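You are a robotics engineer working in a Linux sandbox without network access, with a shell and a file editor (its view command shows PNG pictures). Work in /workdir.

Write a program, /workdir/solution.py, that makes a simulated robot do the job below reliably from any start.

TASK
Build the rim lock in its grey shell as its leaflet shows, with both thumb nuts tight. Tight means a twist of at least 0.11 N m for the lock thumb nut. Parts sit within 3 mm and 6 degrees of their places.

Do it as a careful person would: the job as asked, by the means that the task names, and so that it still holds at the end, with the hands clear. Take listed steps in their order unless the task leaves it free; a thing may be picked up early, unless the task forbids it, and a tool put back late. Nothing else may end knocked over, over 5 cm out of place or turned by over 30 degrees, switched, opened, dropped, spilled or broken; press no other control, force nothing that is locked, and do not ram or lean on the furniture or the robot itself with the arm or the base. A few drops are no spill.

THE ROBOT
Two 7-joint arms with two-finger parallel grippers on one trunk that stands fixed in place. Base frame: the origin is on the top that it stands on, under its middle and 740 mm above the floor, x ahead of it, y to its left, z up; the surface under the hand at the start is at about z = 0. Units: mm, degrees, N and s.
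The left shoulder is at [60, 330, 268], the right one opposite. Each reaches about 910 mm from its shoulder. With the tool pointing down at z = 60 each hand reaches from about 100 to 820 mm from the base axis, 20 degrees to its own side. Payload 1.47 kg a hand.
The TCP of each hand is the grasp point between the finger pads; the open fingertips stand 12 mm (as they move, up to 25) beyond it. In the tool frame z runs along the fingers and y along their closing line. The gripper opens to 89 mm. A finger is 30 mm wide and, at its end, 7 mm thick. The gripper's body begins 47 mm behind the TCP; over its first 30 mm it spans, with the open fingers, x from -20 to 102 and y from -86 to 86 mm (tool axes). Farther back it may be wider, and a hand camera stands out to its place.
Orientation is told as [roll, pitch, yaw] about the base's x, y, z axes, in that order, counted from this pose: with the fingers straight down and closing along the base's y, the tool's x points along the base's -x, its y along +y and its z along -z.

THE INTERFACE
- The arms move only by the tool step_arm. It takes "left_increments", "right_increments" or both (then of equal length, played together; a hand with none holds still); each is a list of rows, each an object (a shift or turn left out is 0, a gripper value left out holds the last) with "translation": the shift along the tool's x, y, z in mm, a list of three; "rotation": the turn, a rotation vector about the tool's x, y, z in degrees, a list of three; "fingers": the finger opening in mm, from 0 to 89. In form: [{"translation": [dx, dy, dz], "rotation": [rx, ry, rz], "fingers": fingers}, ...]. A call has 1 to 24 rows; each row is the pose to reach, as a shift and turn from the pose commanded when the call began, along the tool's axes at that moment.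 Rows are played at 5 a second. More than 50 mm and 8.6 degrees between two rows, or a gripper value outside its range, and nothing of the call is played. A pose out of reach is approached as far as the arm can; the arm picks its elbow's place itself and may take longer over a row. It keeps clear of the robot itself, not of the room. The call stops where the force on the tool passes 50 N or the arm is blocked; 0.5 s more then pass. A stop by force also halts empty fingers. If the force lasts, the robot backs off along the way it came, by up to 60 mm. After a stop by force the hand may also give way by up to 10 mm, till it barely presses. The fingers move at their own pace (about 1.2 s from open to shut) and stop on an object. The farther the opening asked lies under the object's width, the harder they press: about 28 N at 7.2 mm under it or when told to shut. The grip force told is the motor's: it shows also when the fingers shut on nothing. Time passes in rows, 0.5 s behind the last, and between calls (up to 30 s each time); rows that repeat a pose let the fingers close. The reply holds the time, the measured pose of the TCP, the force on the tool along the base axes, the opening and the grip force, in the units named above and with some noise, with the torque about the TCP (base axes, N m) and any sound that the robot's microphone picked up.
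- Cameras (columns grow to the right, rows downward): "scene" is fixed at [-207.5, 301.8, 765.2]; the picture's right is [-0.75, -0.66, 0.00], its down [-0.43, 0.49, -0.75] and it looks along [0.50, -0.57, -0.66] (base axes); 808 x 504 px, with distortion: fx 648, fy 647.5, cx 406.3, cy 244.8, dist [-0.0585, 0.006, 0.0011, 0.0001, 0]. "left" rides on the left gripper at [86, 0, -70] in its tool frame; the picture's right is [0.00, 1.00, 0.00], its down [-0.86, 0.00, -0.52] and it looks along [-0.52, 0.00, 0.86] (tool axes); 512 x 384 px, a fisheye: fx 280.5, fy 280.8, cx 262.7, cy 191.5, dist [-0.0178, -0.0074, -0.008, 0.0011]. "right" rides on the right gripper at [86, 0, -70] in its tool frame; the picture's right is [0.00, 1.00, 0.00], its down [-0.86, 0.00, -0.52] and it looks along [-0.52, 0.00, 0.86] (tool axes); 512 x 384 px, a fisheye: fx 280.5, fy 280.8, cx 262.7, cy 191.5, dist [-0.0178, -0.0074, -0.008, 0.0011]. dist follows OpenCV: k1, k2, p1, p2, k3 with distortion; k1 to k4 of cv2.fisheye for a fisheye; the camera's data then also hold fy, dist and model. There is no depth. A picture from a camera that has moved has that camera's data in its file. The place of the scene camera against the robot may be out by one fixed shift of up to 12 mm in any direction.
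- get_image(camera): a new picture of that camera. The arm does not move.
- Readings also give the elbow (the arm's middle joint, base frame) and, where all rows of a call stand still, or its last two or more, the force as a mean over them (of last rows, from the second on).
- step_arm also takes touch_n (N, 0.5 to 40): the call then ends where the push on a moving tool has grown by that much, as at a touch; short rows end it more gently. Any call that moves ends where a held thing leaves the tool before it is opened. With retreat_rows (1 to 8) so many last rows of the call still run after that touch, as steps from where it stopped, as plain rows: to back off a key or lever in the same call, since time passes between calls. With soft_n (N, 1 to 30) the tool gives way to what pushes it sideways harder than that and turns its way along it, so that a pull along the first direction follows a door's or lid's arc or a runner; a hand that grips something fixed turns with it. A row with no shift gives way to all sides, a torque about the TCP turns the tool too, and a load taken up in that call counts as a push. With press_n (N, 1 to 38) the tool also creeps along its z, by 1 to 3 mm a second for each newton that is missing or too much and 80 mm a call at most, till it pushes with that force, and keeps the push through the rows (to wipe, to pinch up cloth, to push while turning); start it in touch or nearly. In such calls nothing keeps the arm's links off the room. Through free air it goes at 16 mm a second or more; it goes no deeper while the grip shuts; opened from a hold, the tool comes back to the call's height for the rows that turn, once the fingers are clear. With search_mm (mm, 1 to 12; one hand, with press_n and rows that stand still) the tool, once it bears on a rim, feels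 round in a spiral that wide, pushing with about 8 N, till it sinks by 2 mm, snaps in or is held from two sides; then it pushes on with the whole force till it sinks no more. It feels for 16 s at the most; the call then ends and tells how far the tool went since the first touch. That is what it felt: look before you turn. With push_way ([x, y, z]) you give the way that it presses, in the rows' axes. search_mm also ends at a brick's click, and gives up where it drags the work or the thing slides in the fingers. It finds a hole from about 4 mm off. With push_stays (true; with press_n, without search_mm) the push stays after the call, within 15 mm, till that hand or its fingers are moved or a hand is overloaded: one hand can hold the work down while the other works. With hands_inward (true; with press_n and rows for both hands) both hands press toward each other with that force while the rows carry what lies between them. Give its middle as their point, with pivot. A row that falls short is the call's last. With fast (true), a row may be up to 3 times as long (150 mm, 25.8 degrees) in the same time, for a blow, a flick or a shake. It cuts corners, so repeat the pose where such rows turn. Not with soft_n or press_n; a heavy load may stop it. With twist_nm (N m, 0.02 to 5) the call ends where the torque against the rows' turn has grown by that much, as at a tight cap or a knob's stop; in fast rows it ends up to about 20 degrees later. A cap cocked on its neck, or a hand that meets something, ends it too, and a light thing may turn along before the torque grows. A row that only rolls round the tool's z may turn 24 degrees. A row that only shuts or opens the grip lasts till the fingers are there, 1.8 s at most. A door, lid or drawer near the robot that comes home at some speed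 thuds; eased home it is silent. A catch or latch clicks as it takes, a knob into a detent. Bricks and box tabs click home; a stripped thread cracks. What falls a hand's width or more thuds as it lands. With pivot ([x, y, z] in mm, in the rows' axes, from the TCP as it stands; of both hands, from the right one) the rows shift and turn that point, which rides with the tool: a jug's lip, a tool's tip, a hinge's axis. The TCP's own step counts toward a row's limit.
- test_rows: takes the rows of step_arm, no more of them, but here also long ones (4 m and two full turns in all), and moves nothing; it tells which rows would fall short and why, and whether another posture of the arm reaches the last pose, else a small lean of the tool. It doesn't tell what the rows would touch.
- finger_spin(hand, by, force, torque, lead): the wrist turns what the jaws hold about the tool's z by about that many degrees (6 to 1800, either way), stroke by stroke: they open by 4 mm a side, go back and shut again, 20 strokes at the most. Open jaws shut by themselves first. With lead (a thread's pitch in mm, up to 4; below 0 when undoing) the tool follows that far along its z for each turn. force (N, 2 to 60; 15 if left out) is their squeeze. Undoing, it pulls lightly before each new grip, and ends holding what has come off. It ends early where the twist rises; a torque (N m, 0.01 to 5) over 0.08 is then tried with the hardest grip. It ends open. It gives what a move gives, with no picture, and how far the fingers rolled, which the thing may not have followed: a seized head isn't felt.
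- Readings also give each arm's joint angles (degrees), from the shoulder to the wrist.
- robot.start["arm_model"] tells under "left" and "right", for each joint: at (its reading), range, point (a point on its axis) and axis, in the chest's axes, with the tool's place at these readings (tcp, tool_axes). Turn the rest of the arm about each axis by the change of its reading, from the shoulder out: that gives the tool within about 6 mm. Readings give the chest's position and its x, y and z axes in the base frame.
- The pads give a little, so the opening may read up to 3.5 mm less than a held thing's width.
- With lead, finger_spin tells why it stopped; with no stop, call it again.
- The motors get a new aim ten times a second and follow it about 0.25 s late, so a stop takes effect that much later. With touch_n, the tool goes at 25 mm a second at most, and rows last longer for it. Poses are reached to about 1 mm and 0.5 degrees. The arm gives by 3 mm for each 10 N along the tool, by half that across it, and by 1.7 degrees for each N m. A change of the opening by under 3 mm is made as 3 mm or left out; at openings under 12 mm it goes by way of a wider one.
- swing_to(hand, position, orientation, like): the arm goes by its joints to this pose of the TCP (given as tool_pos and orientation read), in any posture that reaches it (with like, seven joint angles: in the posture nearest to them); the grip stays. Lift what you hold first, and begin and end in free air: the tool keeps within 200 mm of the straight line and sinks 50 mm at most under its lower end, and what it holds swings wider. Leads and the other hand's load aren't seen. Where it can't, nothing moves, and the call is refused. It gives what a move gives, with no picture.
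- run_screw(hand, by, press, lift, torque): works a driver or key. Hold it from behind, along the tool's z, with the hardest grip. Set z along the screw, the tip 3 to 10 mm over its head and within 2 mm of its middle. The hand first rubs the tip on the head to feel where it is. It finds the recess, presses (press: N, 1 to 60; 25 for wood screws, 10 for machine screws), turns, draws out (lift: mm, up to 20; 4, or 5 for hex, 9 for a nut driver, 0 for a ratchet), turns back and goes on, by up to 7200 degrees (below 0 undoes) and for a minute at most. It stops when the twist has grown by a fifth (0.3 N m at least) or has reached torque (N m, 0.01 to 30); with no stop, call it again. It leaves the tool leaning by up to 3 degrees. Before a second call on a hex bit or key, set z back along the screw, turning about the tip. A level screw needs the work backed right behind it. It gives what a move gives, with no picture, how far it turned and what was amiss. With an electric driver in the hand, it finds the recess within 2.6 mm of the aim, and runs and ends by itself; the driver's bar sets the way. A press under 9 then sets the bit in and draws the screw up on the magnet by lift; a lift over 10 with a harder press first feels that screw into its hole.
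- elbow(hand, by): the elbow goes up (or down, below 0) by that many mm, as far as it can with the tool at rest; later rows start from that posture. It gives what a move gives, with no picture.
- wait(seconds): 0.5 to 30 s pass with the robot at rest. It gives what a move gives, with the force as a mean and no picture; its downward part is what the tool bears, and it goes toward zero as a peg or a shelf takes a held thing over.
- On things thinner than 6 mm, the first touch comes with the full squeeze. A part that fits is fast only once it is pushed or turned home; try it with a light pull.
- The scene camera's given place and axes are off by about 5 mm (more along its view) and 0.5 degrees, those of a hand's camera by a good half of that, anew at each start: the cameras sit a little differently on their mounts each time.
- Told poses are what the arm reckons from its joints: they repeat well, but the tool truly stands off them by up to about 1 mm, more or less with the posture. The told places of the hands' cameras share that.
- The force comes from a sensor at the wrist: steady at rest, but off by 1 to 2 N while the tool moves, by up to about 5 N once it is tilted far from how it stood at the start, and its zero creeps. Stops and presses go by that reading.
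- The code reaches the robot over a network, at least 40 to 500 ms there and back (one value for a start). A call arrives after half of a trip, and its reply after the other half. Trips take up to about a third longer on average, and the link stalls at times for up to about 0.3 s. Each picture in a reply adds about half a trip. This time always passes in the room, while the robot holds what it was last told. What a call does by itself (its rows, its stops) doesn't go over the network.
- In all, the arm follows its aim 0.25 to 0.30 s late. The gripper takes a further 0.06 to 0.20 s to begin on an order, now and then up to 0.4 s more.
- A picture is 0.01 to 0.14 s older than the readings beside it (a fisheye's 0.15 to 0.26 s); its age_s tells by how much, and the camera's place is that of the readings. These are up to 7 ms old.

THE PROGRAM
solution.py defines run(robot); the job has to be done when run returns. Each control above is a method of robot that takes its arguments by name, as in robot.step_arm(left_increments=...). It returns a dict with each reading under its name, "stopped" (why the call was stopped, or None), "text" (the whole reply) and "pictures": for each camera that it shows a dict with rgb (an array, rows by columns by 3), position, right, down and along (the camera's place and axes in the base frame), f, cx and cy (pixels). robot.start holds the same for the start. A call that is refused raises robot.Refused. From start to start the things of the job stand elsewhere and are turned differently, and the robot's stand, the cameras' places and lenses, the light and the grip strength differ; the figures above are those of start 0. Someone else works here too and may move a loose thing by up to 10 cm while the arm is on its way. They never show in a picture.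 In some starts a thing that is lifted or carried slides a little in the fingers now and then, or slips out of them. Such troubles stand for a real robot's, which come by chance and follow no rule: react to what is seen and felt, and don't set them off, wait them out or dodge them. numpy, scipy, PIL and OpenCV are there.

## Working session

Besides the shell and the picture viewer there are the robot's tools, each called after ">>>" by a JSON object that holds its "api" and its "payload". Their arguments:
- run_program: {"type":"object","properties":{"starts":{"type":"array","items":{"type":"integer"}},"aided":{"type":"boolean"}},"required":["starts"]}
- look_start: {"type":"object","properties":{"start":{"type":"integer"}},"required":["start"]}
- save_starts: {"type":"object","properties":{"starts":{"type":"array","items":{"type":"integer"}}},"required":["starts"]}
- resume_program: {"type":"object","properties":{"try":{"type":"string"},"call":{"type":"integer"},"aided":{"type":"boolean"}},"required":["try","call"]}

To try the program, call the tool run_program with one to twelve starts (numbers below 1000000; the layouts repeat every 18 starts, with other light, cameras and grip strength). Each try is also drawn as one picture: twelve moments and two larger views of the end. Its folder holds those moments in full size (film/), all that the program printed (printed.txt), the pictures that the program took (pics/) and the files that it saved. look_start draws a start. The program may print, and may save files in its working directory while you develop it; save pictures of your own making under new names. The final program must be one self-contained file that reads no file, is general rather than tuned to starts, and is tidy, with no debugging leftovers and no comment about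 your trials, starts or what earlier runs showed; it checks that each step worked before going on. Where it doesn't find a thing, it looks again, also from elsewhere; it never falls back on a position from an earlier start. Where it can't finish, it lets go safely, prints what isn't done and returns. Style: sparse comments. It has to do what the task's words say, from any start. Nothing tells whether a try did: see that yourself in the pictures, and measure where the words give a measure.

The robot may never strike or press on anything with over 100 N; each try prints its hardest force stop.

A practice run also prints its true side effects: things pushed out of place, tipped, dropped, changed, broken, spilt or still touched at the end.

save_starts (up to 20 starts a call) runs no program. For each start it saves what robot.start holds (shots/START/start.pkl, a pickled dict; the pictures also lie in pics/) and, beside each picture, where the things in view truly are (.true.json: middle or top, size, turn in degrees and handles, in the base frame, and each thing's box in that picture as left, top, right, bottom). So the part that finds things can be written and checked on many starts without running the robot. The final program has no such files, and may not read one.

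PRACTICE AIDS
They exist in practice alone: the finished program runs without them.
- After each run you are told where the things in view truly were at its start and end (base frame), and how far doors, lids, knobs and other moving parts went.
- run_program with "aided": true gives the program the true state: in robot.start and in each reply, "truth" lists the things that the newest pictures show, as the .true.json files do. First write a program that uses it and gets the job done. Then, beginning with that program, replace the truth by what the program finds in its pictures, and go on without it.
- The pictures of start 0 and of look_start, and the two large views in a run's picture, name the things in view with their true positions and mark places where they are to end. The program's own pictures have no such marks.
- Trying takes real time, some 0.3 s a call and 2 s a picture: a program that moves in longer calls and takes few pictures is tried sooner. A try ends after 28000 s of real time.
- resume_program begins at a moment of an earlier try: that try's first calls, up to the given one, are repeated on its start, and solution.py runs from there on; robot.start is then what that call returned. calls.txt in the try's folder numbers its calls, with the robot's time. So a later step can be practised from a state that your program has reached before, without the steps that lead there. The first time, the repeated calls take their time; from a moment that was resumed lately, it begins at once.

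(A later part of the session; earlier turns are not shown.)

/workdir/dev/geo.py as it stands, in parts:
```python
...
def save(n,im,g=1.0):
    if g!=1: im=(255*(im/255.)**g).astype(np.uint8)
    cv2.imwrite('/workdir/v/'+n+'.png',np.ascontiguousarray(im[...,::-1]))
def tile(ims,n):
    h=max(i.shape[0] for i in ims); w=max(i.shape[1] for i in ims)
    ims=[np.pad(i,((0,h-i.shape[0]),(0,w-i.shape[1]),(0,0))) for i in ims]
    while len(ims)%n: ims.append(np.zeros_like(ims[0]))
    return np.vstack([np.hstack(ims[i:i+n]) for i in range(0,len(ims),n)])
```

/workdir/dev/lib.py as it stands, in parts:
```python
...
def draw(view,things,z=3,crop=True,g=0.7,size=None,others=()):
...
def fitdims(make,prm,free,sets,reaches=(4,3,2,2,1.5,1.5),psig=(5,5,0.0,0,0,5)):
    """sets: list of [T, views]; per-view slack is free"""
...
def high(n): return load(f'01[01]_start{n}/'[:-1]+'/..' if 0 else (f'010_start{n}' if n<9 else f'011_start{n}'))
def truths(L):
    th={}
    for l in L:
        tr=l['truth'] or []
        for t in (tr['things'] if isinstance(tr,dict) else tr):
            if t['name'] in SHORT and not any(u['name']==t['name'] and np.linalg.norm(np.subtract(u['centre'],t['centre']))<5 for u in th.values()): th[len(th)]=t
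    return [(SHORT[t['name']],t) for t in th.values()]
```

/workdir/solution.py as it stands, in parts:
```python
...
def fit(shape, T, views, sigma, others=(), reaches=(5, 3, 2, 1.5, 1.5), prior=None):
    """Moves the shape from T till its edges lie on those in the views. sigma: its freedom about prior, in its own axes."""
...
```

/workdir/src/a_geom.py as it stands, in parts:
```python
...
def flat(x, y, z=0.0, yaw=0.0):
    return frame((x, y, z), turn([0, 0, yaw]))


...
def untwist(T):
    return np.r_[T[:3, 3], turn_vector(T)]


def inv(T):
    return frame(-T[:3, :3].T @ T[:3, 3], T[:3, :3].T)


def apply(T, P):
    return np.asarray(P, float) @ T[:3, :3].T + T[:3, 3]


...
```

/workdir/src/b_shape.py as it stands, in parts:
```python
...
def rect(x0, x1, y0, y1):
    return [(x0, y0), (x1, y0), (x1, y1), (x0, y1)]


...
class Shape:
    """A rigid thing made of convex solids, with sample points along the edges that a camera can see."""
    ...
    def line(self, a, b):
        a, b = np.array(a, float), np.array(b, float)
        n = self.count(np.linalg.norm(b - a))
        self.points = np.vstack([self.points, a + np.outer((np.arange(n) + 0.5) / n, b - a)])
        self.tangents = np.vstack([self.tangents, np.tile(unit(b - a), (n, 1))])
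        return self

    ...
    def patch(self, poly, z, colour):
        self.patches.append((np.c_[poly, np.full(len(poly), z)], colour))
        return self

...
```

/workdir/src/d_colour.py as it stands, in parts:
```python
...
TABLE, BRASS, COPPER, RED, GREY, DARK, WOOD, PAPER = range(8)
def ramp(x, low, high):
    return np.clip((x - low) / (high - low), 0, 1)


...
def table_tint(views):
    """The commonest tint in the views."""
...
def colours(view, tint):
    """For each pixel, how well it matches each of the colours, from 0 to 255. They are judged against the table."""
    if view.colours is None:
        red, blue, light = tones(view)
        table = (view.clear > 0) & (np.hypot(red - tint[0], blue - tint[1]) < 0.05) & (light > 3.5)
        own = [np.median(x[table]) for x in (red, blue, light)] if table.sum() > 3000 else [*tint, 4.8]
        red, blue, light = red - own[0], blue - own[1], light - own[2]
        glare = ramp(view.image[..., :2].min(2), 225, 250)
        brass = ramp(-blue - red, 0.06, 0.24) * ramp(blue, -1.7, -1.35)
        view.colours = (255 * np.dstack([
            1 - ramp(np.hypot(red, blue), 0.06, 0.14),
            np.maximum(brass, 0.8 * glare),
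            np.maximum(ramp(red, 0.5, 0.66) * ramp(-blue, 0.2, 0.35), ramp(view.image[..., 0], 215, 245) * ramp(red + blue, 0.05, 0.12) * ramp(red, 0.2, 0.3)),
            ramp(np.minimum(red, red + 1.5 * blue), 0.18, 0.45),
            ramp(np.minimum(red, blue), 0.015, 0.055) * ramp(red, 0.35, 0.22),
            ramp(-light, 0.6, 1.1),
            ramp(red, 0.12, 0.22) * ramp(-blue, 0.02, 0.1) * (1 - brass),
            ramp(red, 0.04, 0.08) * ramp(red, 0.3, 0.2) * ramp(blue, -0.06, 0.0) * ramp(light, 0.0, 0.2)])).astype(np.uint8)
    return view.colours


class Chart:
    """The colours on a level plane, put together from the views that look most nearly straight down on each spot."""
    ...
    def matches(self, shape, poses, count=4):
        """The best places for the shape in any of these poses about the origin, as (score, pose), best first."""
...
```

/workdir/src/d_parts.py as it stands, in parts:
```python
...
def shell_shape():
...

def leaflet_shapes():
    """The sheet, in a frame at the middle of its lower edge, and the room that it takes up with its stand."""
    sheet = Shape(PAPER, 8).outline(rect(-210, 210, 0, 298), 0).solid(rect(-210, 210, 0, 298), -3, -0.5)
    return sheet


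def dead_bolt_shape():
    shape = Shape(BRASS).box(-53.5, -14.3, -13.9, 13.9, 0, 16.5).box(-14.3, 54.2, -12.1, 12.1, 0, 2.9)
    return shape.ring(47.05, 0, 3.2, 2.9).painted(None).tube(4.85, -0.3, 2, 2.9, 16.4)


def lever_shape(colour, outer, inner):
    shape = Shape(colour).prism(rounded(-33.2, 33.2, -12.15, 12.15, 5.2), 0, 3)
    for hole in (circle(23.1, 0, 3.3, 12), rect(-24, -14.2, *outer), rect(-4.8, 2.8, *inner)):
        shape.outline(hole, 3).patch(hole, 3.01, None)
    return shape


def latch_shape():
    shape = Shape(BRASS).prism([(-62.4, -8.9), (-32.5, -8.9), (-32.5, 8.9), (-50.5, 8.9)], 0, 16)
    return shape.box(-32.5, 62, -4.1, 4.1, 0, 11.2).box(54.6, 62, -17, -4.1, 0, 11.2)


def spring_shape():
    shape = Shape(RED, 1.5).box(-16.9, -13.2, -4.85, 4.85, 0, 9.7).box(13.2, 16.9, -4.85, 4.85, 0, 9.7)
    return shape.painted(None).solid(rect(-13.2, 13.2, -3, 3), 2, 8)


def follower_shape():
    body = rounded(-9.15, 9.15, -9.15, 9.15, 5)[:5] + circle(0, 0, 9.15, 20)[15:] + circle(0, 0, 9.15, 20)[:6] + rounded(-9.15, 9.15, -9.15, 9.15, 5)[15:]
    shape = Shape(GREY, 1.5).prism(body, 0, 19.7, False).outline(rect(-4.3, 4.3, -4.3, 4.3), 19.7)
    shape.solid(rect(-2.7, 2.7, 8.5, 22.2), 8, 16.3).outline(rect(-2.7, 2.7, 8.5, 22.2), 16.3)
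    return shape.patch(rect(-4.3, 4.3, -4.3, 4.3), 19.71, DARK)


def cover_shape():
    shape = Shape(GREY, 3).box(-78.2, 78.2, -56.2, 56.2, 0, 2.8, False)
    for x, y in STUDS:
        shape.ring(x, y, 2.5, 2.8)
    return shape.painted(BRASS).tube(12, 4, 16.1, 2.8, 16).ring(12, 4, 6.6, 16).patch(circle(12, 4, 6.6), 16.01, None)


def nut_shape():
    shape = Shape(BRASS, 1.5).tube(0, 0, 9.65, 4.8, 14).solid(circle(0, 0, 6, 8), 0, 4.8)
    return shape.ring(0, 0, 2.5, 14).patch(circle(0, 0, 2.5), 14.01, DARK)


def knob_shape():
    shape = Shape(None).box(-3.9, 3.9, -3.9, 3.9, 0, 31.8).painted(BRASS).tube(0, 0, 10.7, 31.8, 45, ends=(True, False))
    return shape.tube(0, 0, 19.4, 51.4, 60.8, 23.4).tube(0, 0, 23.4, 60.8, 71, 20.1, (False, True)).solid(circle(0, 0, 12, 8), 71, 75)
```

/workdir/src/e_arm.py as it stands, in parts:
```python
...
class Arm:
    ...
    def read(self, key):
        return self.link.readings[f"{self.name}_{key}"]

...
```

View /workdir/v/a.png

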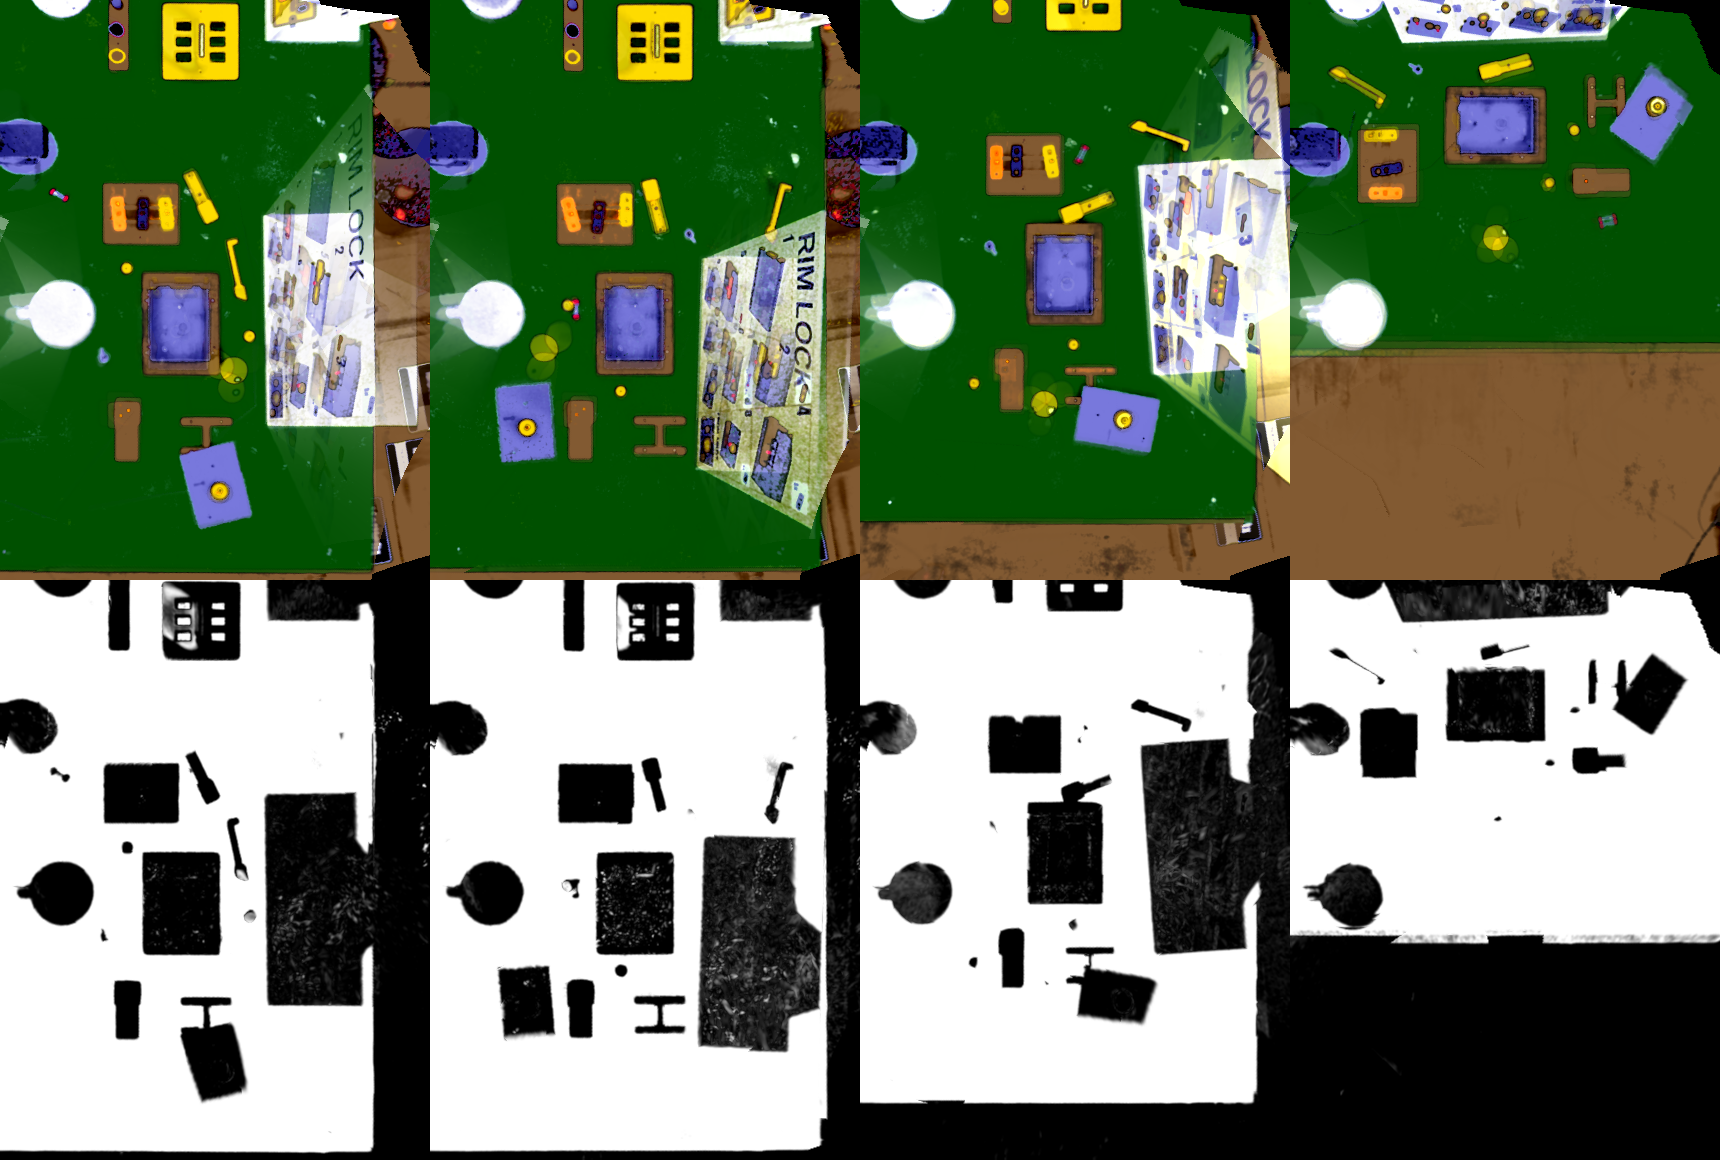

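```bash
cd /workdir/dev && cat > t1.py <<'E'
from lib import *
def leaf(w=210,y0=0,z0=0,y1=142,z1=265,yb=190):
    s=Shape(PAPER,8)
    s.line((-w,y0,z0),(w,y0,z0)).line((-w,y1,z1),(w,y1,z1))
    for x in (-w,w): s.line((x,y0,z0),(x,y1,z1))
    s.line((-w,30,0),(-w,yb,0))
    return s
sets=[]
for n in (0,3,7,12,15):
    L,_=high(n); V=[l['view'] for l in L]; t=[t for k,t in truths(L) if k=='leaflet'][0]
    T=flat(*t['centre'][:2],0,t['yaw'])@flat(0,-96.5); sets.append([fit(leaf(),T,V,(5,5,0,0,0,2),reaches=(10,6,4)),V]); print(untwist(inv(T)@sets[-1][0]))
prm=fitdims(leaf,dict(w=210,y0=0,z0=0,y1=142,z1=265,yb=190),['w','y1','z1'],sets,reaches=(12,10,8,6,4,3,2))
prm=fitdims(leaf,prm,['w','y1','z1'],sets,reaches=(6,4,3,2))
save('a',tile([draw(sets[3][1][i],[(leaf(**prm),sets[3][0])],crop=False,z=1.2) for i in (5,6,7)],3))
E
python t1.py
```

```text
[-2.6   4.55  0.    0.    0.   -0.23]
[-1.58  3.26  0.    0.    0.    0.27]
[-0.04  2.95  0.    0.    0.   -0.05]
[-0.08  3.15  0.    0.    0.    0.21]
[0.58 7.75 0.   0.   0.   0.44]
{'w': 211.82, 'y1': 149.8, 'z1': 270.51}
{'w': 211.85, 'y1': 150.04, 'z1': 271.43}
```

```bash
cd /workdir && python - <<'E'
s=open('src/d_parts.py').read()
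a=s.index('def leaflet_shapes'); b=s.index('def dead_bolt_shape')
s=s[:a]+'''def leaflet_shape():
    """The sheet leans back on its stand; the frame lies in the middle of its lower edge."""
    shape = Shape(PAPER, 8).patch(rect(-211, 211, 0, 14), 1, PAPER).patch(rect(-211, 211, 14, 188), 0, None)
    for a, b in itertools.pairwise([(-211, 0, 0), (211, 0, 0), (211, 148, 268), (-211, 148, 268), (-211, 0, 0)]):
        shape.line(a, b)
    return shape


def leaflet_skin():
    face = [(x, 0.55 * z - 2, z) for x in np.linspace(-213, 213, 43) for z in np.linspace(0, 272, 32)]
    ends = [(x, y, z) for x in (-213, 213) for z in np.linspace(0, 272, 28) for y in np.arange(0.55 * z, 195, 10)]
    return np.array(face + ends + [(x, 195, z) for x in np.linspace(-213, 213, 29) for z in np.linspace(0, 272, 19)])


'''+s[b:]
open('src/d_parts.py','w').write(s)
s=open('src/d_colour.py').read()
s=s.replace("1 - ramp(np.hypot(red, blue), 0.06, 0.14),","ramp(np.hypot(red, blue), 0.14, 0.06) * (1 - glare),")
open('src/d_colour.py','w').write(s)
E
cd dev && cat > t1.py <<'E'
from lib import *
P={'shell':(shell_shape(),20,4,360,6),'leaflet':(leaflet_shape(),2,4,360,3),'dead bolt':(dead_bolt_shape(),12,2,360,10),'latch':(latch_shape(),12,2,360,6),'spring':(spring_shape(),12,2,180,15),'nut':(nut_shape(),12,2,1,1),
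'brass lever':(lever_shape(BRASS,(-2.9,5),(-2.7,6.9)),19,2,360,12),'black lever':(lever_shape(DARK,(-3.5,2.7),(-5.1,3.8)),19,2,360,12),'copper lever':(lever_shape(COPPER,(-2.9,3.4),(-4.3,5.2)),19,2,360,12),'follower':(follower_shape(),19,2,360,30),'cover':(cover_shape(),20,4,360,8),'knob':(knob_shape(),66,2,1,1)}
for n in map(int,sys.argv[1:]):
    L,_=high(n); V=[l['view'] for l in L]; th=truths(L); t0=time.time(); tint=table_tint(V); C={}; out=[]
    for name,(s,z,cell,sym,step) in P.items():
        if (z,cell) not in C: C[z,cell]=Chart(V,tint,(-60,-860),(800,400),z,cell)
        m=C[z,cell].matches(s,[flat(0,0,0,a) for a in range(0,sym,step)],6)
        good=[];bad=[]
        for sc,T in m:
            c=T[:2,3] if name!='leaflet' else apply(T,[0,94,0])[:2]
            ok=name=='shell' and not good or any(k==name and np.linalg.norm(c-t['centre'][:2])<14 for k,t in th)
            (good if ok else bad).append(sc)
        out.append(f"{name[:5]} {'/'.join('%.2f'%g for g in good) or 'MISS'}|{bad[0] if bad else 0:.2f}")
    print(n,' '.join(out),round(time.time()-t0))
E
(OMP_NUM_THREADS=1 python t1.py 0 1 2 3 4 5 6 7 8 > /tmp/o1 & OMP_NUM_THREADS=1 python t1.py 9 10 11 12 13 14 15 16 17 > /tmp/o2; wait); cat /tmp/o1 /tmp/o2
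```

```text
0 shell 0.78|0.46 leafl MISS|0.55 dead  0.79|0.69 latch 0.69|0.52 sprin 0.58|0.40 nut 0.50/0.50|0.47 brass 0.87|0.67 black 0.74|0.56 coppe 0.85|0.00 follo 0.73|0.68 cover 0.74|0.65 knob 0.77|0.54 6
1 shell 0.78|0.46 leafl MISS|0.66 dead  0.72|0.70 latch 0.63|0.52 sprin 0.54|0.30 nut 0.58/0.56|0.56 brass 0.80|0.66 black 0.71|0.56 coppe 0.83|0.00 follo 0.67|0.67 cover 0.80|0.70 knob 0.84|0.57 6
2 shell 0.79|0.46 leafl MISS|0.62 dead  0.62|0.70 latch 0.58|0.52 sprin 0.46|0.34 nut 0.49|0.57 brass 0.75|0.66 black 0.68|0.56 coppe 0.78|0.00 follo MISS|0.64 cover 0.74|0.72 knob 0.70|0.54 6
3 shell 0.77|0.48 leafl MISS|0.59 dead  0.79|0.71 latch 0.78|0.54 sprin 0.59|0.37 nut 0.62/0.58|0.47 brass 0.90|0.71 black 0.79|0.63 coppe 0.85|0.00 follo 0.65|0.70 cover 0.77|0.65 knob 0.87|0.56 6
4 shell 0.79|0.46 leafl MISS|0.65 dead  0.77|0.70 latch 0.69|0.52 sprin 0.69|0.38 nut 0.62/0.55|0.50 brass 0.89|0.68 black 0.76|0.59 coppe 0.89|0.00 follo 0.63|0.70 cover 0.76|0.67 knob 0.87|0.54 6
5 shell 0.78|0.44 leafl MISS|0.74 dead  0.68|0.48 latch 0.43|0.48 sprin 0.46|0.71 nut 0.50/0.45|0.63 brass 0.66|0.65 black 0.69|0.57 coppe 0.75|0.00 follo 0.66|0.68 cover 0.61|0.74 knob 0.74|0.44 6
6 shell 0.76|0.49 leafl MISS|0.66 dead  0.76|0.69 latch 0.72|0.52 sprin 0.85|0.46 nut 0.65/0.64|0.48 brass 0.92|0.65 black 0.77|0.56 coppe 0.87|0.00 follo 0.65|0.69 cover 0.83|0.65 knob 0.85|0.53 6
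7 shell 0.77|0.46 leafl MISS|0.66 dead  0.80|0.71 latch 0.84|0.53 sprin 0.86|0.45 nut 0.68/0.67|0.49 brass 0.91|0.68 black 0.75|0.63 coppe 0.91|0.19 follo 0.61|0.74 cover 0.84|0.62 knob 0.88|0.57 6
8 shell 0.78|0.45 leafl MISS|0.64 dead  0.76|0.70 latch 0.70|0.52 sprin 0.75|0.40 nut 0.63/0.58|0.54 brass 0.87|0.66 black 0.71|0.63 coppe 0.86|0.00 follo MISS|0.76 cover 0.75|0.68 knob 0.90|0.55 6
9 shell 0.78|0.45 leafl MISS|0.70 dead  0.73|0.71 latch 0.68|0.53 sprin 0.66|0.41 nut 0.61/0.58|0.51 brass 0.83|0.64 black 0.62|0.60 coppe 0.80|0.00 follo 0.66|0.69 cover 0.81|0.70 knob 0.90|0.49 6
10 shell 0.77|0.47 leafl MISS|0.57 dead  0.73|0.71 latch 0.72|0.52 sprin 0.61|0.41 nut 0.57/0.50|0.52 brass 0.90|0.65 black 0.78|0.58 coppe 0.87|0.00 follo 0.63|0.70 cover 0.83|0.65 knob 0.85|0.56 6
11 shell 0.75|0.48 leafl MISS|0.64 dead  0.74|0.70 latch 0.68|0.52 sprin 0.75|0.42 nut 0.64/0.54|0.48 brass 0.84|0.66 black 0.77|0.61 coppe 0.86|0.00 follo 0.65|0.79 cover 0.81|0.69 knob 0.83|0.56 6
12 shell 0.79|0.48 leafl MISS|0.59 dead  0.85|0.70 latch 0.83|0.53 sprin MISS|0.37 nut 0.69/0.69|0.48 brass 0.87|0.71 black 0.79|0.58 coppe 0.88|0.00 follo 0.68|0.70 cover 0.85|0.62 knob 0.91|0.56 6
13 shell 0.76|0.47 leafl MISS|0.67 dead  0.69|0.71 latch 0.70|0.53 sprin 0.70|0.38 nut 0.53/0.52|0.57 brass 0.88|0.66 black 0.77|0.46 coppe 0.84|0.00 follo 0.57|0.80 cover 0.75|0.66 knob 0.87|0.53 6
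14 shell 0.79|0.45 leafl MISS|0.67 dead  0.74|0.71 latch 0.59|0.53 sprin 0.86|0.44 nut 0.71/0.53|0.50 brass 0.87|0.66 black 0.77|0.60 coppe 0.89|0.11 follo 0.65|0.69 cover 0.78|0.65 knob 0.91|0.54 6
15 shell 0.75|0.47 leafl MISS|0.61 dead  0.73|0.68 latch 0.63|0.52 sprin 0.78|0.40 nut 0.63/0.62|0.49 brass 0.85|0.67 black 0.70|0.59 coppe 0.86|0.00 follo MISS|0.68 cover 0.80|0.60 knob 0.94|0.53 6
16 shell 0.77|0.46 leafl MISS|0.63 dead  0.77|0.72 latch 0.75|0.53 sprin 0.64|0.34 nut 0.65/0.59|0.54 brass 0.86|0.66 black 0.72|0.61 coppe 0.84|0.00 follo 0.61|0.74 cover 0.79|0.68 knob 0.82|0.54 6
17 shell 0.76|0.46 leafl MISS|0.61 dead  0.76|0.70 latch 0.69|0.52 sprin 0.63|0.36 nut 0.60/0.55|0.50 brass 0.85|0.67 black 0.79|0.55 coppe 0.87|0.00 follo 0.61|0.77 cover 0.79|0.68 knob 0.85|0.56 6
```

```bash
cd /workdir; ls; wc -l src/*.py dev/*.py
```

```text
dev
pics
runs
shots
solution.py
src
start0
v
   96 src/a_geom.py
  130 src/b_shape.py
  208 src/c_view.py
  101 src/d_colour.py
   87 src/d_parts.py
  132 src/e_arm.py
   50 dev/base0.py
   35 dev/f1.py
   11 dev/f2.py
   16 dev/f3.py
   11 dev/f4.py
   17 dev/g1.py
   24 dev/g2.py
   16 dev/g3.py
   20 dev/g4.py
   35 dev/geo.py
   12 dev/hooks.py
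   62 dev/lib.py
   76 dev/m1.py
   10 dev/o1.py
   16 dev/o2.py
   15 dev/o3.py
   14 dev/o4.py
   15 dev/t1.py
   27 dev/t2.py
   29 dev/tri.py
   34 dev/x1.py
   18 dev/x2.py
   15 dev/x3.py
 1332 total
```

```bash
cd /workdir; cat src/a_geom.py src/b_shape.py src/c_view.py
```

```text
"""Builds the rim lock: finds each part with the hand cameras, fits a shape to it and sets it in by sight and touch."""
import functools
import itertools

import cv2
import numpy as np
from scipy import ndimage
from scipy.spatial.transform import Rotation

UP = np.array([0.0, 0.0, 1.0])
DOWN = np.diag([-1.0, 1.0, -1.0])


class Trouble(Exception):
    """A step did not work."""


# ---------------------------------------------------------------- poses

def turn(vector):
    return Rotation.from_rotvec(vector, degrees=True).as_matrix()


def turn_vector(R):
    return Rotation.from_matrix(R[:3, :3]).as_rotvec(degrees=True)


def frame(p=(0, 0, 0), R=None):
    T = np.eye(4)
    T[:3, 3] = p
    if R is not None:
        T[:3, :3] = R
    return T


def flat(x, y, z=0.0, yaw=0.0):
    return frame((x, y, z), turn([0, 0, yaw]))


def twist(v):
    return frame(v[:3], turn(v[3:]))


def untwist(T):
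    return np.r_[T[:3, 3], turn_vector(T)]


def inv(T):
    return frame(-T[:3, :3].T @ T[:3, 3], T[:3, :3].T)


def apply(T, P):
    return np.asarray(P, float) @ T[:3, :3].T + T[:3, 3]


def moved(T, shift):
    return frame(T[:3, 3] + shift, T[:3, :3])


def raised(T, dz):
    return moved(T, UP * dz)


def wrap(a):
    return (a + 180) % 360 - 180


def bearing(v):
    return np.degrees(np.arctan2(v[1], v[0]))


def heading(a):
    return np.array([np.cos(np.radians(a)), np.sin(np.radians(a)), 0.0])


def yaw_of(T):
    return bearing(T[:3, 0])


def tilt_of(T):
    return np.degrees(np.arccos(np.clip(T[2, 2], -1, 1)))


def tool(yaw, pitch=0.0, roll=0.0):
    return Rotation.from_euler("xyz", [roll, pitch, yaw], degrees=True).as_matrix() @ DOWN


def gap(A, B):
    """Distance and angle between two poses."""
    return np.linalg.norm(A[:3, 3] - B[:3, 3]), np.linalg.norm(turn_vector(inv(A) @ B))


def unit(v):
    return v / np.maximum(np.linalg.norm(v, axis=-1, keepdims=True), 1e-9)


# ---------------------------------------------------------------- shapes

def rect(x0, x1, y0, y1):
    return [(x0, y0), (x1, y0), (x1, y1), (x0, y1)]


def circle(x, y, r, n=24):
    return [(x + r * np.cos(a), y + r * np.sin(a)) for a in np.arange(n) * 2 * np.pi / n]


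def rounded(x0, x1, y0, y1, r):
    corners = [(x0 + r, y0 + r), (x1 - r, y0 + r), (x1 - r, y1 - r), (x0 + r, y1 - r)]
    return [(x + r * np.cos(a), y + r * np.sin(a)) for k, (x, y) in enumerate(corners)
            for a in np.radians(180 + 90 * k + np.linspace(0, 90, 5))]


class Shape:
    """A rigid thing made of convex solids, with sample points along the edges that a camera can see."""

    def __init__(self, colour=None, step=2.0):
        self.colour, self.step = colour, step
        self.solids, self.corners, self.patches, self.tubes = [], [], [], []
        self.points, self.tangents = np.zeros((0, 3)), np.zeros((0, 3))

    def count(self, length):
        return max(1, int(round(length / self.step)))

    def line(self, a, b):
        a, b = np.array(a, float), np.array(b, float)
        n = self.count(np.linalg.norm(b - a))
        self.points = np.vstack([self.points, a + np.outer((np.arange(n) + 0.5) / n, b - a)])
        self.tangents = np.vstack([self.tangents, np.tile(unit(b - a), (n, 1))])
        return self

    def outline(self, poly, z):
        for a, b in zip(poly, poly[1:] + poly[:1]):
            self.line((*a, z), (*b, z))
        return self

    def ring(self, x, y, r, z):
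        n = max(12, self.count(2 * np.pi * r))
        return self.outline(circle(x, y, r / np.cos(np.pi / n), n), z)

    def painted(self, colour):
        self.colour = colour
        return self

    def patch(self, poly, z, colour):
        self.patches.append((np.c_[poly, np.full(len(poly), z)], colour))
        return self

    def solid(self, poly, z0, z1):
        p = np.array(poly, float)
        side = unit(np.roll(p, -1, 0) - p)
        normals = np.vstack([np.c_[side[:, 1], -side[:, 0], np.zeros(len(p))], UP, -UP])
        self.solids.append((normals, np.r_[np.sum(normals[:-2, :2] * p, 1), z1, -z0]))
        self.corners.append(np.vstack([np.c_[p, np.full(len(p), z)] for z in (z0, z1)]))
        self.patches.append((self.corners[-1], self.colour))
        return self

    def prism(self, poly, z0, z1, foot=True):
        self.solid(poly, z0, z1).outline(poly, z1)
        if foot:
            self.outline(poly, z0)
        if len(poly) < 7 and z1 - z0 > 5:
            for p in poly:
                self.line((*p, z0), (*p, z1))
        return self

    def box(self, x0, x1, y0, y1, z0, z1, foot=True):
        return self.prism(rect(x0, x1, y0, y1), z0, z1, foot)

    def tube(self, x, y, r, z0, z1, r1=None, ends=(True, True)):
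        r1 = r if r1 is None else r1
        self.tubes.append((x, y, r, z0, r1, z1, self.count(z1 - z0)))
        for k in range(1 if r1 == r else 3):
            a, b = (0, 1) if r1 == r else (k / 3, (k + 1) / 3)
            self.solid(circle(x, y, min(r + (r1 - r) * a, r + (r1 - r) * b), 12), z0 + (z1 - z0) * a, z0 + (z1 - z0) * b)
        for show, radius, z in zip(ends, (r, r1), (z0, z1)):
            if show:
                self.ring(x, y, radius, z)
        return self

    def edges(self, eye):
        """Edge points and their tangents, with the outlines of round pieces as seen from eye."""
        points, tangents = [self.points], [self.tangents]
        for x, y, r0, z0, r1, z1, n in self.tubes:
            d = np.hypot(eye[0] - x, eye[1] - y)
            c = (r0 + (r1 - r0) * (eye[2] - z0) / (z1 - z0)) / max(d, 1e-6)
            if abs(c) < 0.97:
                for side in (1, -1):
                    u = heading(bearing(eye - (x, y, 0)) + side * np.degrees(np.arccos(c)))
                    a, b = (x, y, z0) + u * r0, (x, y, z1) + u * r1
                    points.append(a + np.outer((np.arange(n) + 0.5) / n, b - a))
                    tangents.append(np.tile(unit(b - a), (n, 1)))
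        return np.vstack(points), np.vstack(tangents)

    def hides(self, P, eye, margin=-0.12):
        """Which of the points P are behind or inside this shape, seen from eye (all in its own frame)."""
        hidden = np.zeros(len(P), bool)
        for normals, offsets in self.solids:
            room = offsets + margin - P @ normals.T
            rate = (eye - P) @ normals.T
            rate[np.abs(rate) < 1e-9] = 1e-9
            t = room / rate
            hidden |= np.where(rate < 0, t, 0).max(1).clip(0) < np.where(rate > 0, t, 1).min(1).clip(None, 1)
        return hidden

    def depth(self, P):
        """Roughly the distance of the points from the shape; below 0 inside."""
        return np.min([(P @ normals.T - offsets).max(1) for normals, offsets in self.solids], 0)

    def skin(self, step):
        """Points all over the solids, about step apart."""
        points = []
        for corners in self.corners:
            poly, z0, z1 = corners[:len(corners) // 2, :2], corners[0, 2], corners[-1, 2]
            rim = np.vstack([np.linspace(a, b, int(np.linalg.norm(b - a) / step) + 1, endpoint=False)
                             for a, b in zip(poly, np.roll(poly, -1, 0))])
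            points += [np.c_[rim, np.full(len(rim), z)] for z in np.linspace(z0, z1, int((z1 - z0) / step) + 2)]
            inner = np.mgrid[tuple(slice(low + step / 2, high, step) for low, high in zip(poly.min(0), poly.max(0)))].reshape(2, -1).T
            inner = inner[[cv2.pointPolygonTest(poly.astype(np.float32), tuple(p), False) > 0 for p in inner]]
            points += [np.c_[inner, np.full(len(inner), z)] for z in (z0, z1)]
        return np.vstack(points)

    @property
    def vertices(self):
        return np.vstack(self.corners)


# ---------------------------------------------------------------- pictures

def reach_of_tips(width):
    """How far the fingertips stand beyond the TCP at this opening."""
    return np.sqrt(55.0 ** 2 - (width / 2 - 9.0) ** 2) - 30.0


@functools.cache
def hand_shape(width):
    """The hand at this opening: per side a finger, its rib and its linkage; then body, wrist, camera and bracket."""
    tip, shape = reach_of_tips(width), Shape()
    for side in (1, -1):
        for inner, outer, x, z0, z1 in ((0, 7, 15, 43, 0), (6, 11, 8, 43, 6), (0, 20, 16, 78, 42), (18, 44, 16, 105, 54)):
            y0, y1 = sorted((side * (width / 2 + inner), side * (width / 2 + outer)))
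            shape.solid(rect(-x, x, y0, y1), tip - z0, tip - z1)
    shape.solid(rect(-36, 36, -56, 56), -150, -51).solid(circle(0, 0, 54, 8), -300, -150)
    return shape.solid(rect(72, 110, -16, 16), -105, -62).solid(rect(30, 100, -12, 12), -145, -88)


class View:
    """A picture with its camera. mount is the camera's error on its bracket, shared by all its pictures."""

    def __init__(self, picture, mount, hand=None, width=None):
        self.rgb = picture["rgb"]
        self.image = cv2.GaussianBlur(self.rgb.astype(np.float32), (0, 0), 0.6)
        axes = np.stack([picture["right"], picture["down"], picture["along"]], 1)
        self.told = frame(picture["position"], Rotation.from_matrix(axes).as_matrix())
        self.focal = np.array([picture["f"], picture.get("fy", picture["f"])])
        self.centre = np.array([picture["cx"], picture["cy"]])
        self.dist = np.array(picture.get("dist", np.zeros(5)), float)
        self.fisheye = picture.get("model") == "fisheye"
        self.mount, self.hand, self.width = mount, hand, width
        self.slack = np.zeros(6)
        self.clear = self.clear_pixels()
        self.colours = None

    @property
    def pose(self):
        return self.told @ twist(self.mount + self.slack)

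    @property
    def eye(self):
        return self.pose[:3, 3]

    def pixels(self, P, pose=None):
        q = apply(inv(self.pose if pose is None else pose), P)
        k, r = self.dist, np.maximum(np.hypot(q[..., 0], q[..., 1]), 1e-9)
        if self.fisheye:
            a = np.minimum(np.arctan2(r, q[..., 2]), 1.3)
            a2 = a * a
            scale = a * (1 + a2 * (k[0] + a2 * (k[1] + a2 * (k[2] + a2 * k[3])))) / r
        else:
            a = np.minimum(r / np.maximum(q[..., 2], 1e-3), 1.5)
            scale = a * (1 + a * a * (k[0] + a * a * k[1])) / r
        return self.centre + self.focal * q[..., :2] * scale[..., None]

    def clear_pixels(self):
        """The pixels that show neither the lens's rim nor the hand itself."""
        h, w = self.rgb.shape[:2]
        clear = np.zeros((h, w), np.uint8)
        clear[3:-3, 3:-3] = 1
        if self.hand is not None:
            v, u = np.mgrid[:h, :w]
            clear[np.hypot(u - self.centre[0], v - self.centre[1]) > self.focal[0] * 0.94] = 0
            blocks = hand_shape(round(self.width)).corners[:8] + [np.array([(x, y, -56) for x in (-30, 24) for y in (-60, 60)])]
            own = np.zeros((h, w), np.uint8)
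            for block in blocks:
                cv2.fillConvexPoly(own, cv2.convexHull(self.pixels(apply(self.hand, block)).round().astype(np.int32)), 1)
            clear[cv2.dilate(own, np.ones((7, 7), np.uint8)) > 0] = 0
        return clear

    def shows(self, uv):
        h, w = self.clear.shape
        return self.clear[uv[..., 1].round().astype(int).clip(0, h - 1), uv[..., 0].round().astype(int).clip(0, w - 1)] > 0

    def sample(self, uv, image=None):
        grid = uv.reshape(len(uv), -1, 2).astype(np.float32)
        image = self.image if image is None else image
        out = cv2.remap(image, grid[..., 0], grid[..., 1], cv2.INTER_LINEAR, borderMode=cv2.BORDER_REPLICATE)
        return out.reshape(uv.shape[:-1] + image.shape[2:])

    def visible(self, P, things):
        """Which world points are in the picture and behind none of the things, given as (shape, pose)."""
        seen = self.shows(self.pixels(P))
        for shape, T in things:
            back = inv(T)
            seen[seen] = ~shape.hides(apply(back, P[seen]), apply(back, self.eye))
        return seen

    def edges(self, shape, T, others=()):
        """The shape's visible edge points: their indices, world places, pixels and normals in the picture."""
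        P, tangents = shape.edges(apply(inv(T), self.eye))
        P, tangents = apply(T, P), tangents @ T[:3, :3].T
        index = np.flatnonzero(self.visible(P, [(shape, T), *others]))
        P = P[index]
        uv = self.pixels(P)
        along = self.pixels(P + tangents[index] * 0.2) - uv
        return index, P, uv, unit(along) @ np.array([[0.0, 1.0], [-1.0, 0.0]])

    def slopes(self, uv, normals, reach):
        """The strength of the picture's edges across the given normals, in half-pixel steps out to reach."""
        steps = np.arange(-reach - 1, reach + 1.01, 0.5)
        side = normals[:, ::-1] * (1, -1)
        grid = uv[:, None, None] + normals[:, None, None] * steps[:, None, None] + side[:, None, None] * np.array([[-1.3], [0], [1.3]])
        profile = self.sample(grid).mean(2)
        step = np.linalg.norm(profile[:, 2:] - profile[:, :-2], axis=2)
        return steps[1:-1], step / np.sqrt(profile[:, 1:-1].mean(2) / 100 + 0.15)

    def nearest_edges(self, uv, normals, reach):
        """Offset (pixels) and strength of the likeliest edge near each point."""
        steps, s = self.slopes(uv, normals, reach)
        a, b, c = s[:, :-2], s[:, 1:-1], s[:, 2:]
        merit = np.where((b >= a) & (b >= c), np.sqrt(b), 0) * np.exp(-0.5 * (steps[1:-1] / (0.7 * reach)) ** 2)
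        rows, k = np.arange(len(uv)), merit.argmax(1)
        a, b, c = a[rows, k], b[rows, k], c[rows, k]
        offset = steps[1:-1][k] + 0.25 * ((a - c) / np.minimum(a - 2 * b + c, -1e-6)).clip(-1, 1)
        return offset, np.where(merit[rows, k] > 0, b, 0)

    def pull(self, P, uv, normals):
        """How each point's pixel moves along its normal as the point moves in the world."""
        return np.stack([np.sum((self.pixels(P + 0.1 * e) - uv) * normals, 1) / 0.1 for e in np.eye(3)], 1)


# ---------------------------------------------------------------- fitting shapes to pictures

EDGE = 9.0


def motion_rows(P, pull, T):
    """Pixel motion for a small shift (mm) and turn (degrees) about the frame T, in its axes."""
    return np.hstack([pull @ T[:3, :3], np.radians(np.cross(P - T[:3, 3], pull) @ T[:3, :3])])


def robust_step(J, offsets, weights, state, sigma, scale):
    """The step that best explains the offsets, where state + step is held towards 0 with spread sigma."""
    free = sigma > 0
    J, step = J[:, free], np.zeros(len(sigma))
    for k in range(6):
        r = offsets - J @ step[free]
        w = weights / (1 + (r / (scale * (2 if k < 2 else 1))) ** 2) ** 2
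        H = (J.T * w) @ J + np.diag(sigma[free] ** -2.0)
        step[free] = np.linalg.solve(H, (J.T * w) @ offsets - state[free] * sigma[free] ** -2.0)
    return step


def edge_weight(strength):
    return strength ** 4 / (strength ** 4 + EDGE ** 4)


def fit(shape, T, views, sigma, others=(), reaches=(5, 3, 2, 1.5, 1.5), axes=None):
    """Moves the shape from T till its edges lie on those in the views. sigma is its freedom in its own axes, or those given."""
    sigma, start = np.array(sigma, float), T if axes is None else axes
    axes, inside = start, inv(start) @ T
    for reach in reaches:
        rows, offsets, weights = [], [], []
        for view in views:
            _, P, uv, normals = view.edges(shape, T, others)
            if len(P):
                offset, strength = view.nearest_edges(uv, normals, reach)
                rows.append(motion_rows(P, view.pull(P, uv, normals), axes))
                offsets.append(offset)
                weights.append(edge_weight(strength))
        if not rows:
            break
        axes = axes @ twist(robust_step(np.vstack(rows), np.concatenate(offsets), np.concatenate(weights),
                                        untwist(inv(start) @ axes), sigma, reach / 2))
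        T = axes @ inside
    return T


def agreement(shape, T, views, others=()):
    """The share of the shape's visible edges that the pictures bear out, and how many edge points that rests on."""
    marks = [np.zeros(0)]
    for view in views:
        _, P, uv, normals = view.edges(shape, T, others)
        if len(P):
            offset, strength = view.nearest_edges(uv, normals, 2)
            marks.append(edge_weight(strength) * np.exp(-0.5 * (offset / 0.8) ** 2))
    marks = np.concatenate(marks)
    return marks.sum() / (len(marks) + 5), len(marks)


def calibrate(shape, T, views, others=(), reaches=(8, 6, 4, 3, 2, 1.5, 1.5)):
    """Fits a level shape and the camera's mount together, from views of one camera."""
    mount, n = views[0].mount, len(views)
    sigma = np.r_[30, 30, 3, 0, 0, 10, 4, 4, 7, [0.5] * 3, ([0.25] * 3 + [0.04] * 3) * n]
    for reach in reaches:
        rows, offsets, weights = [], [], []
        for i, view in enumerate(views):
            _, P, uv, normals = view.edges(shape, T, others)
            if not len(P):
                continue
            offset, strength = view.nearest_edges(uv, normals, reach)
            pull, J = view.pull(P, uv, normals), np.zeros((len(P), len(sigma)))
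            J[:, :6] = motion_rows(P, pull, T)
            J[:, 6:12] = J[:, 12 + 6 * i:18 + 6 * i] = -motion_rows(P, pull, view.pose)
            rows.append(J)
            offsets.append(offset)
            weights.append(edge_weight(strength))
        state = np.r_[np.zeros(6), mount, np.concatenate([view.slack for view in views])]
        step = robust_step(np.vstack(rows), np.concatenate(offsets), np.concatenate(weights), state, sigma, reach / 2)
        T = T @ twist(step[:6])
        mount += step[6:12]
        for i, view in enumerate(views):
            view.slack += step[12 + 6 * i:18 + 6 * i]
    return T
```

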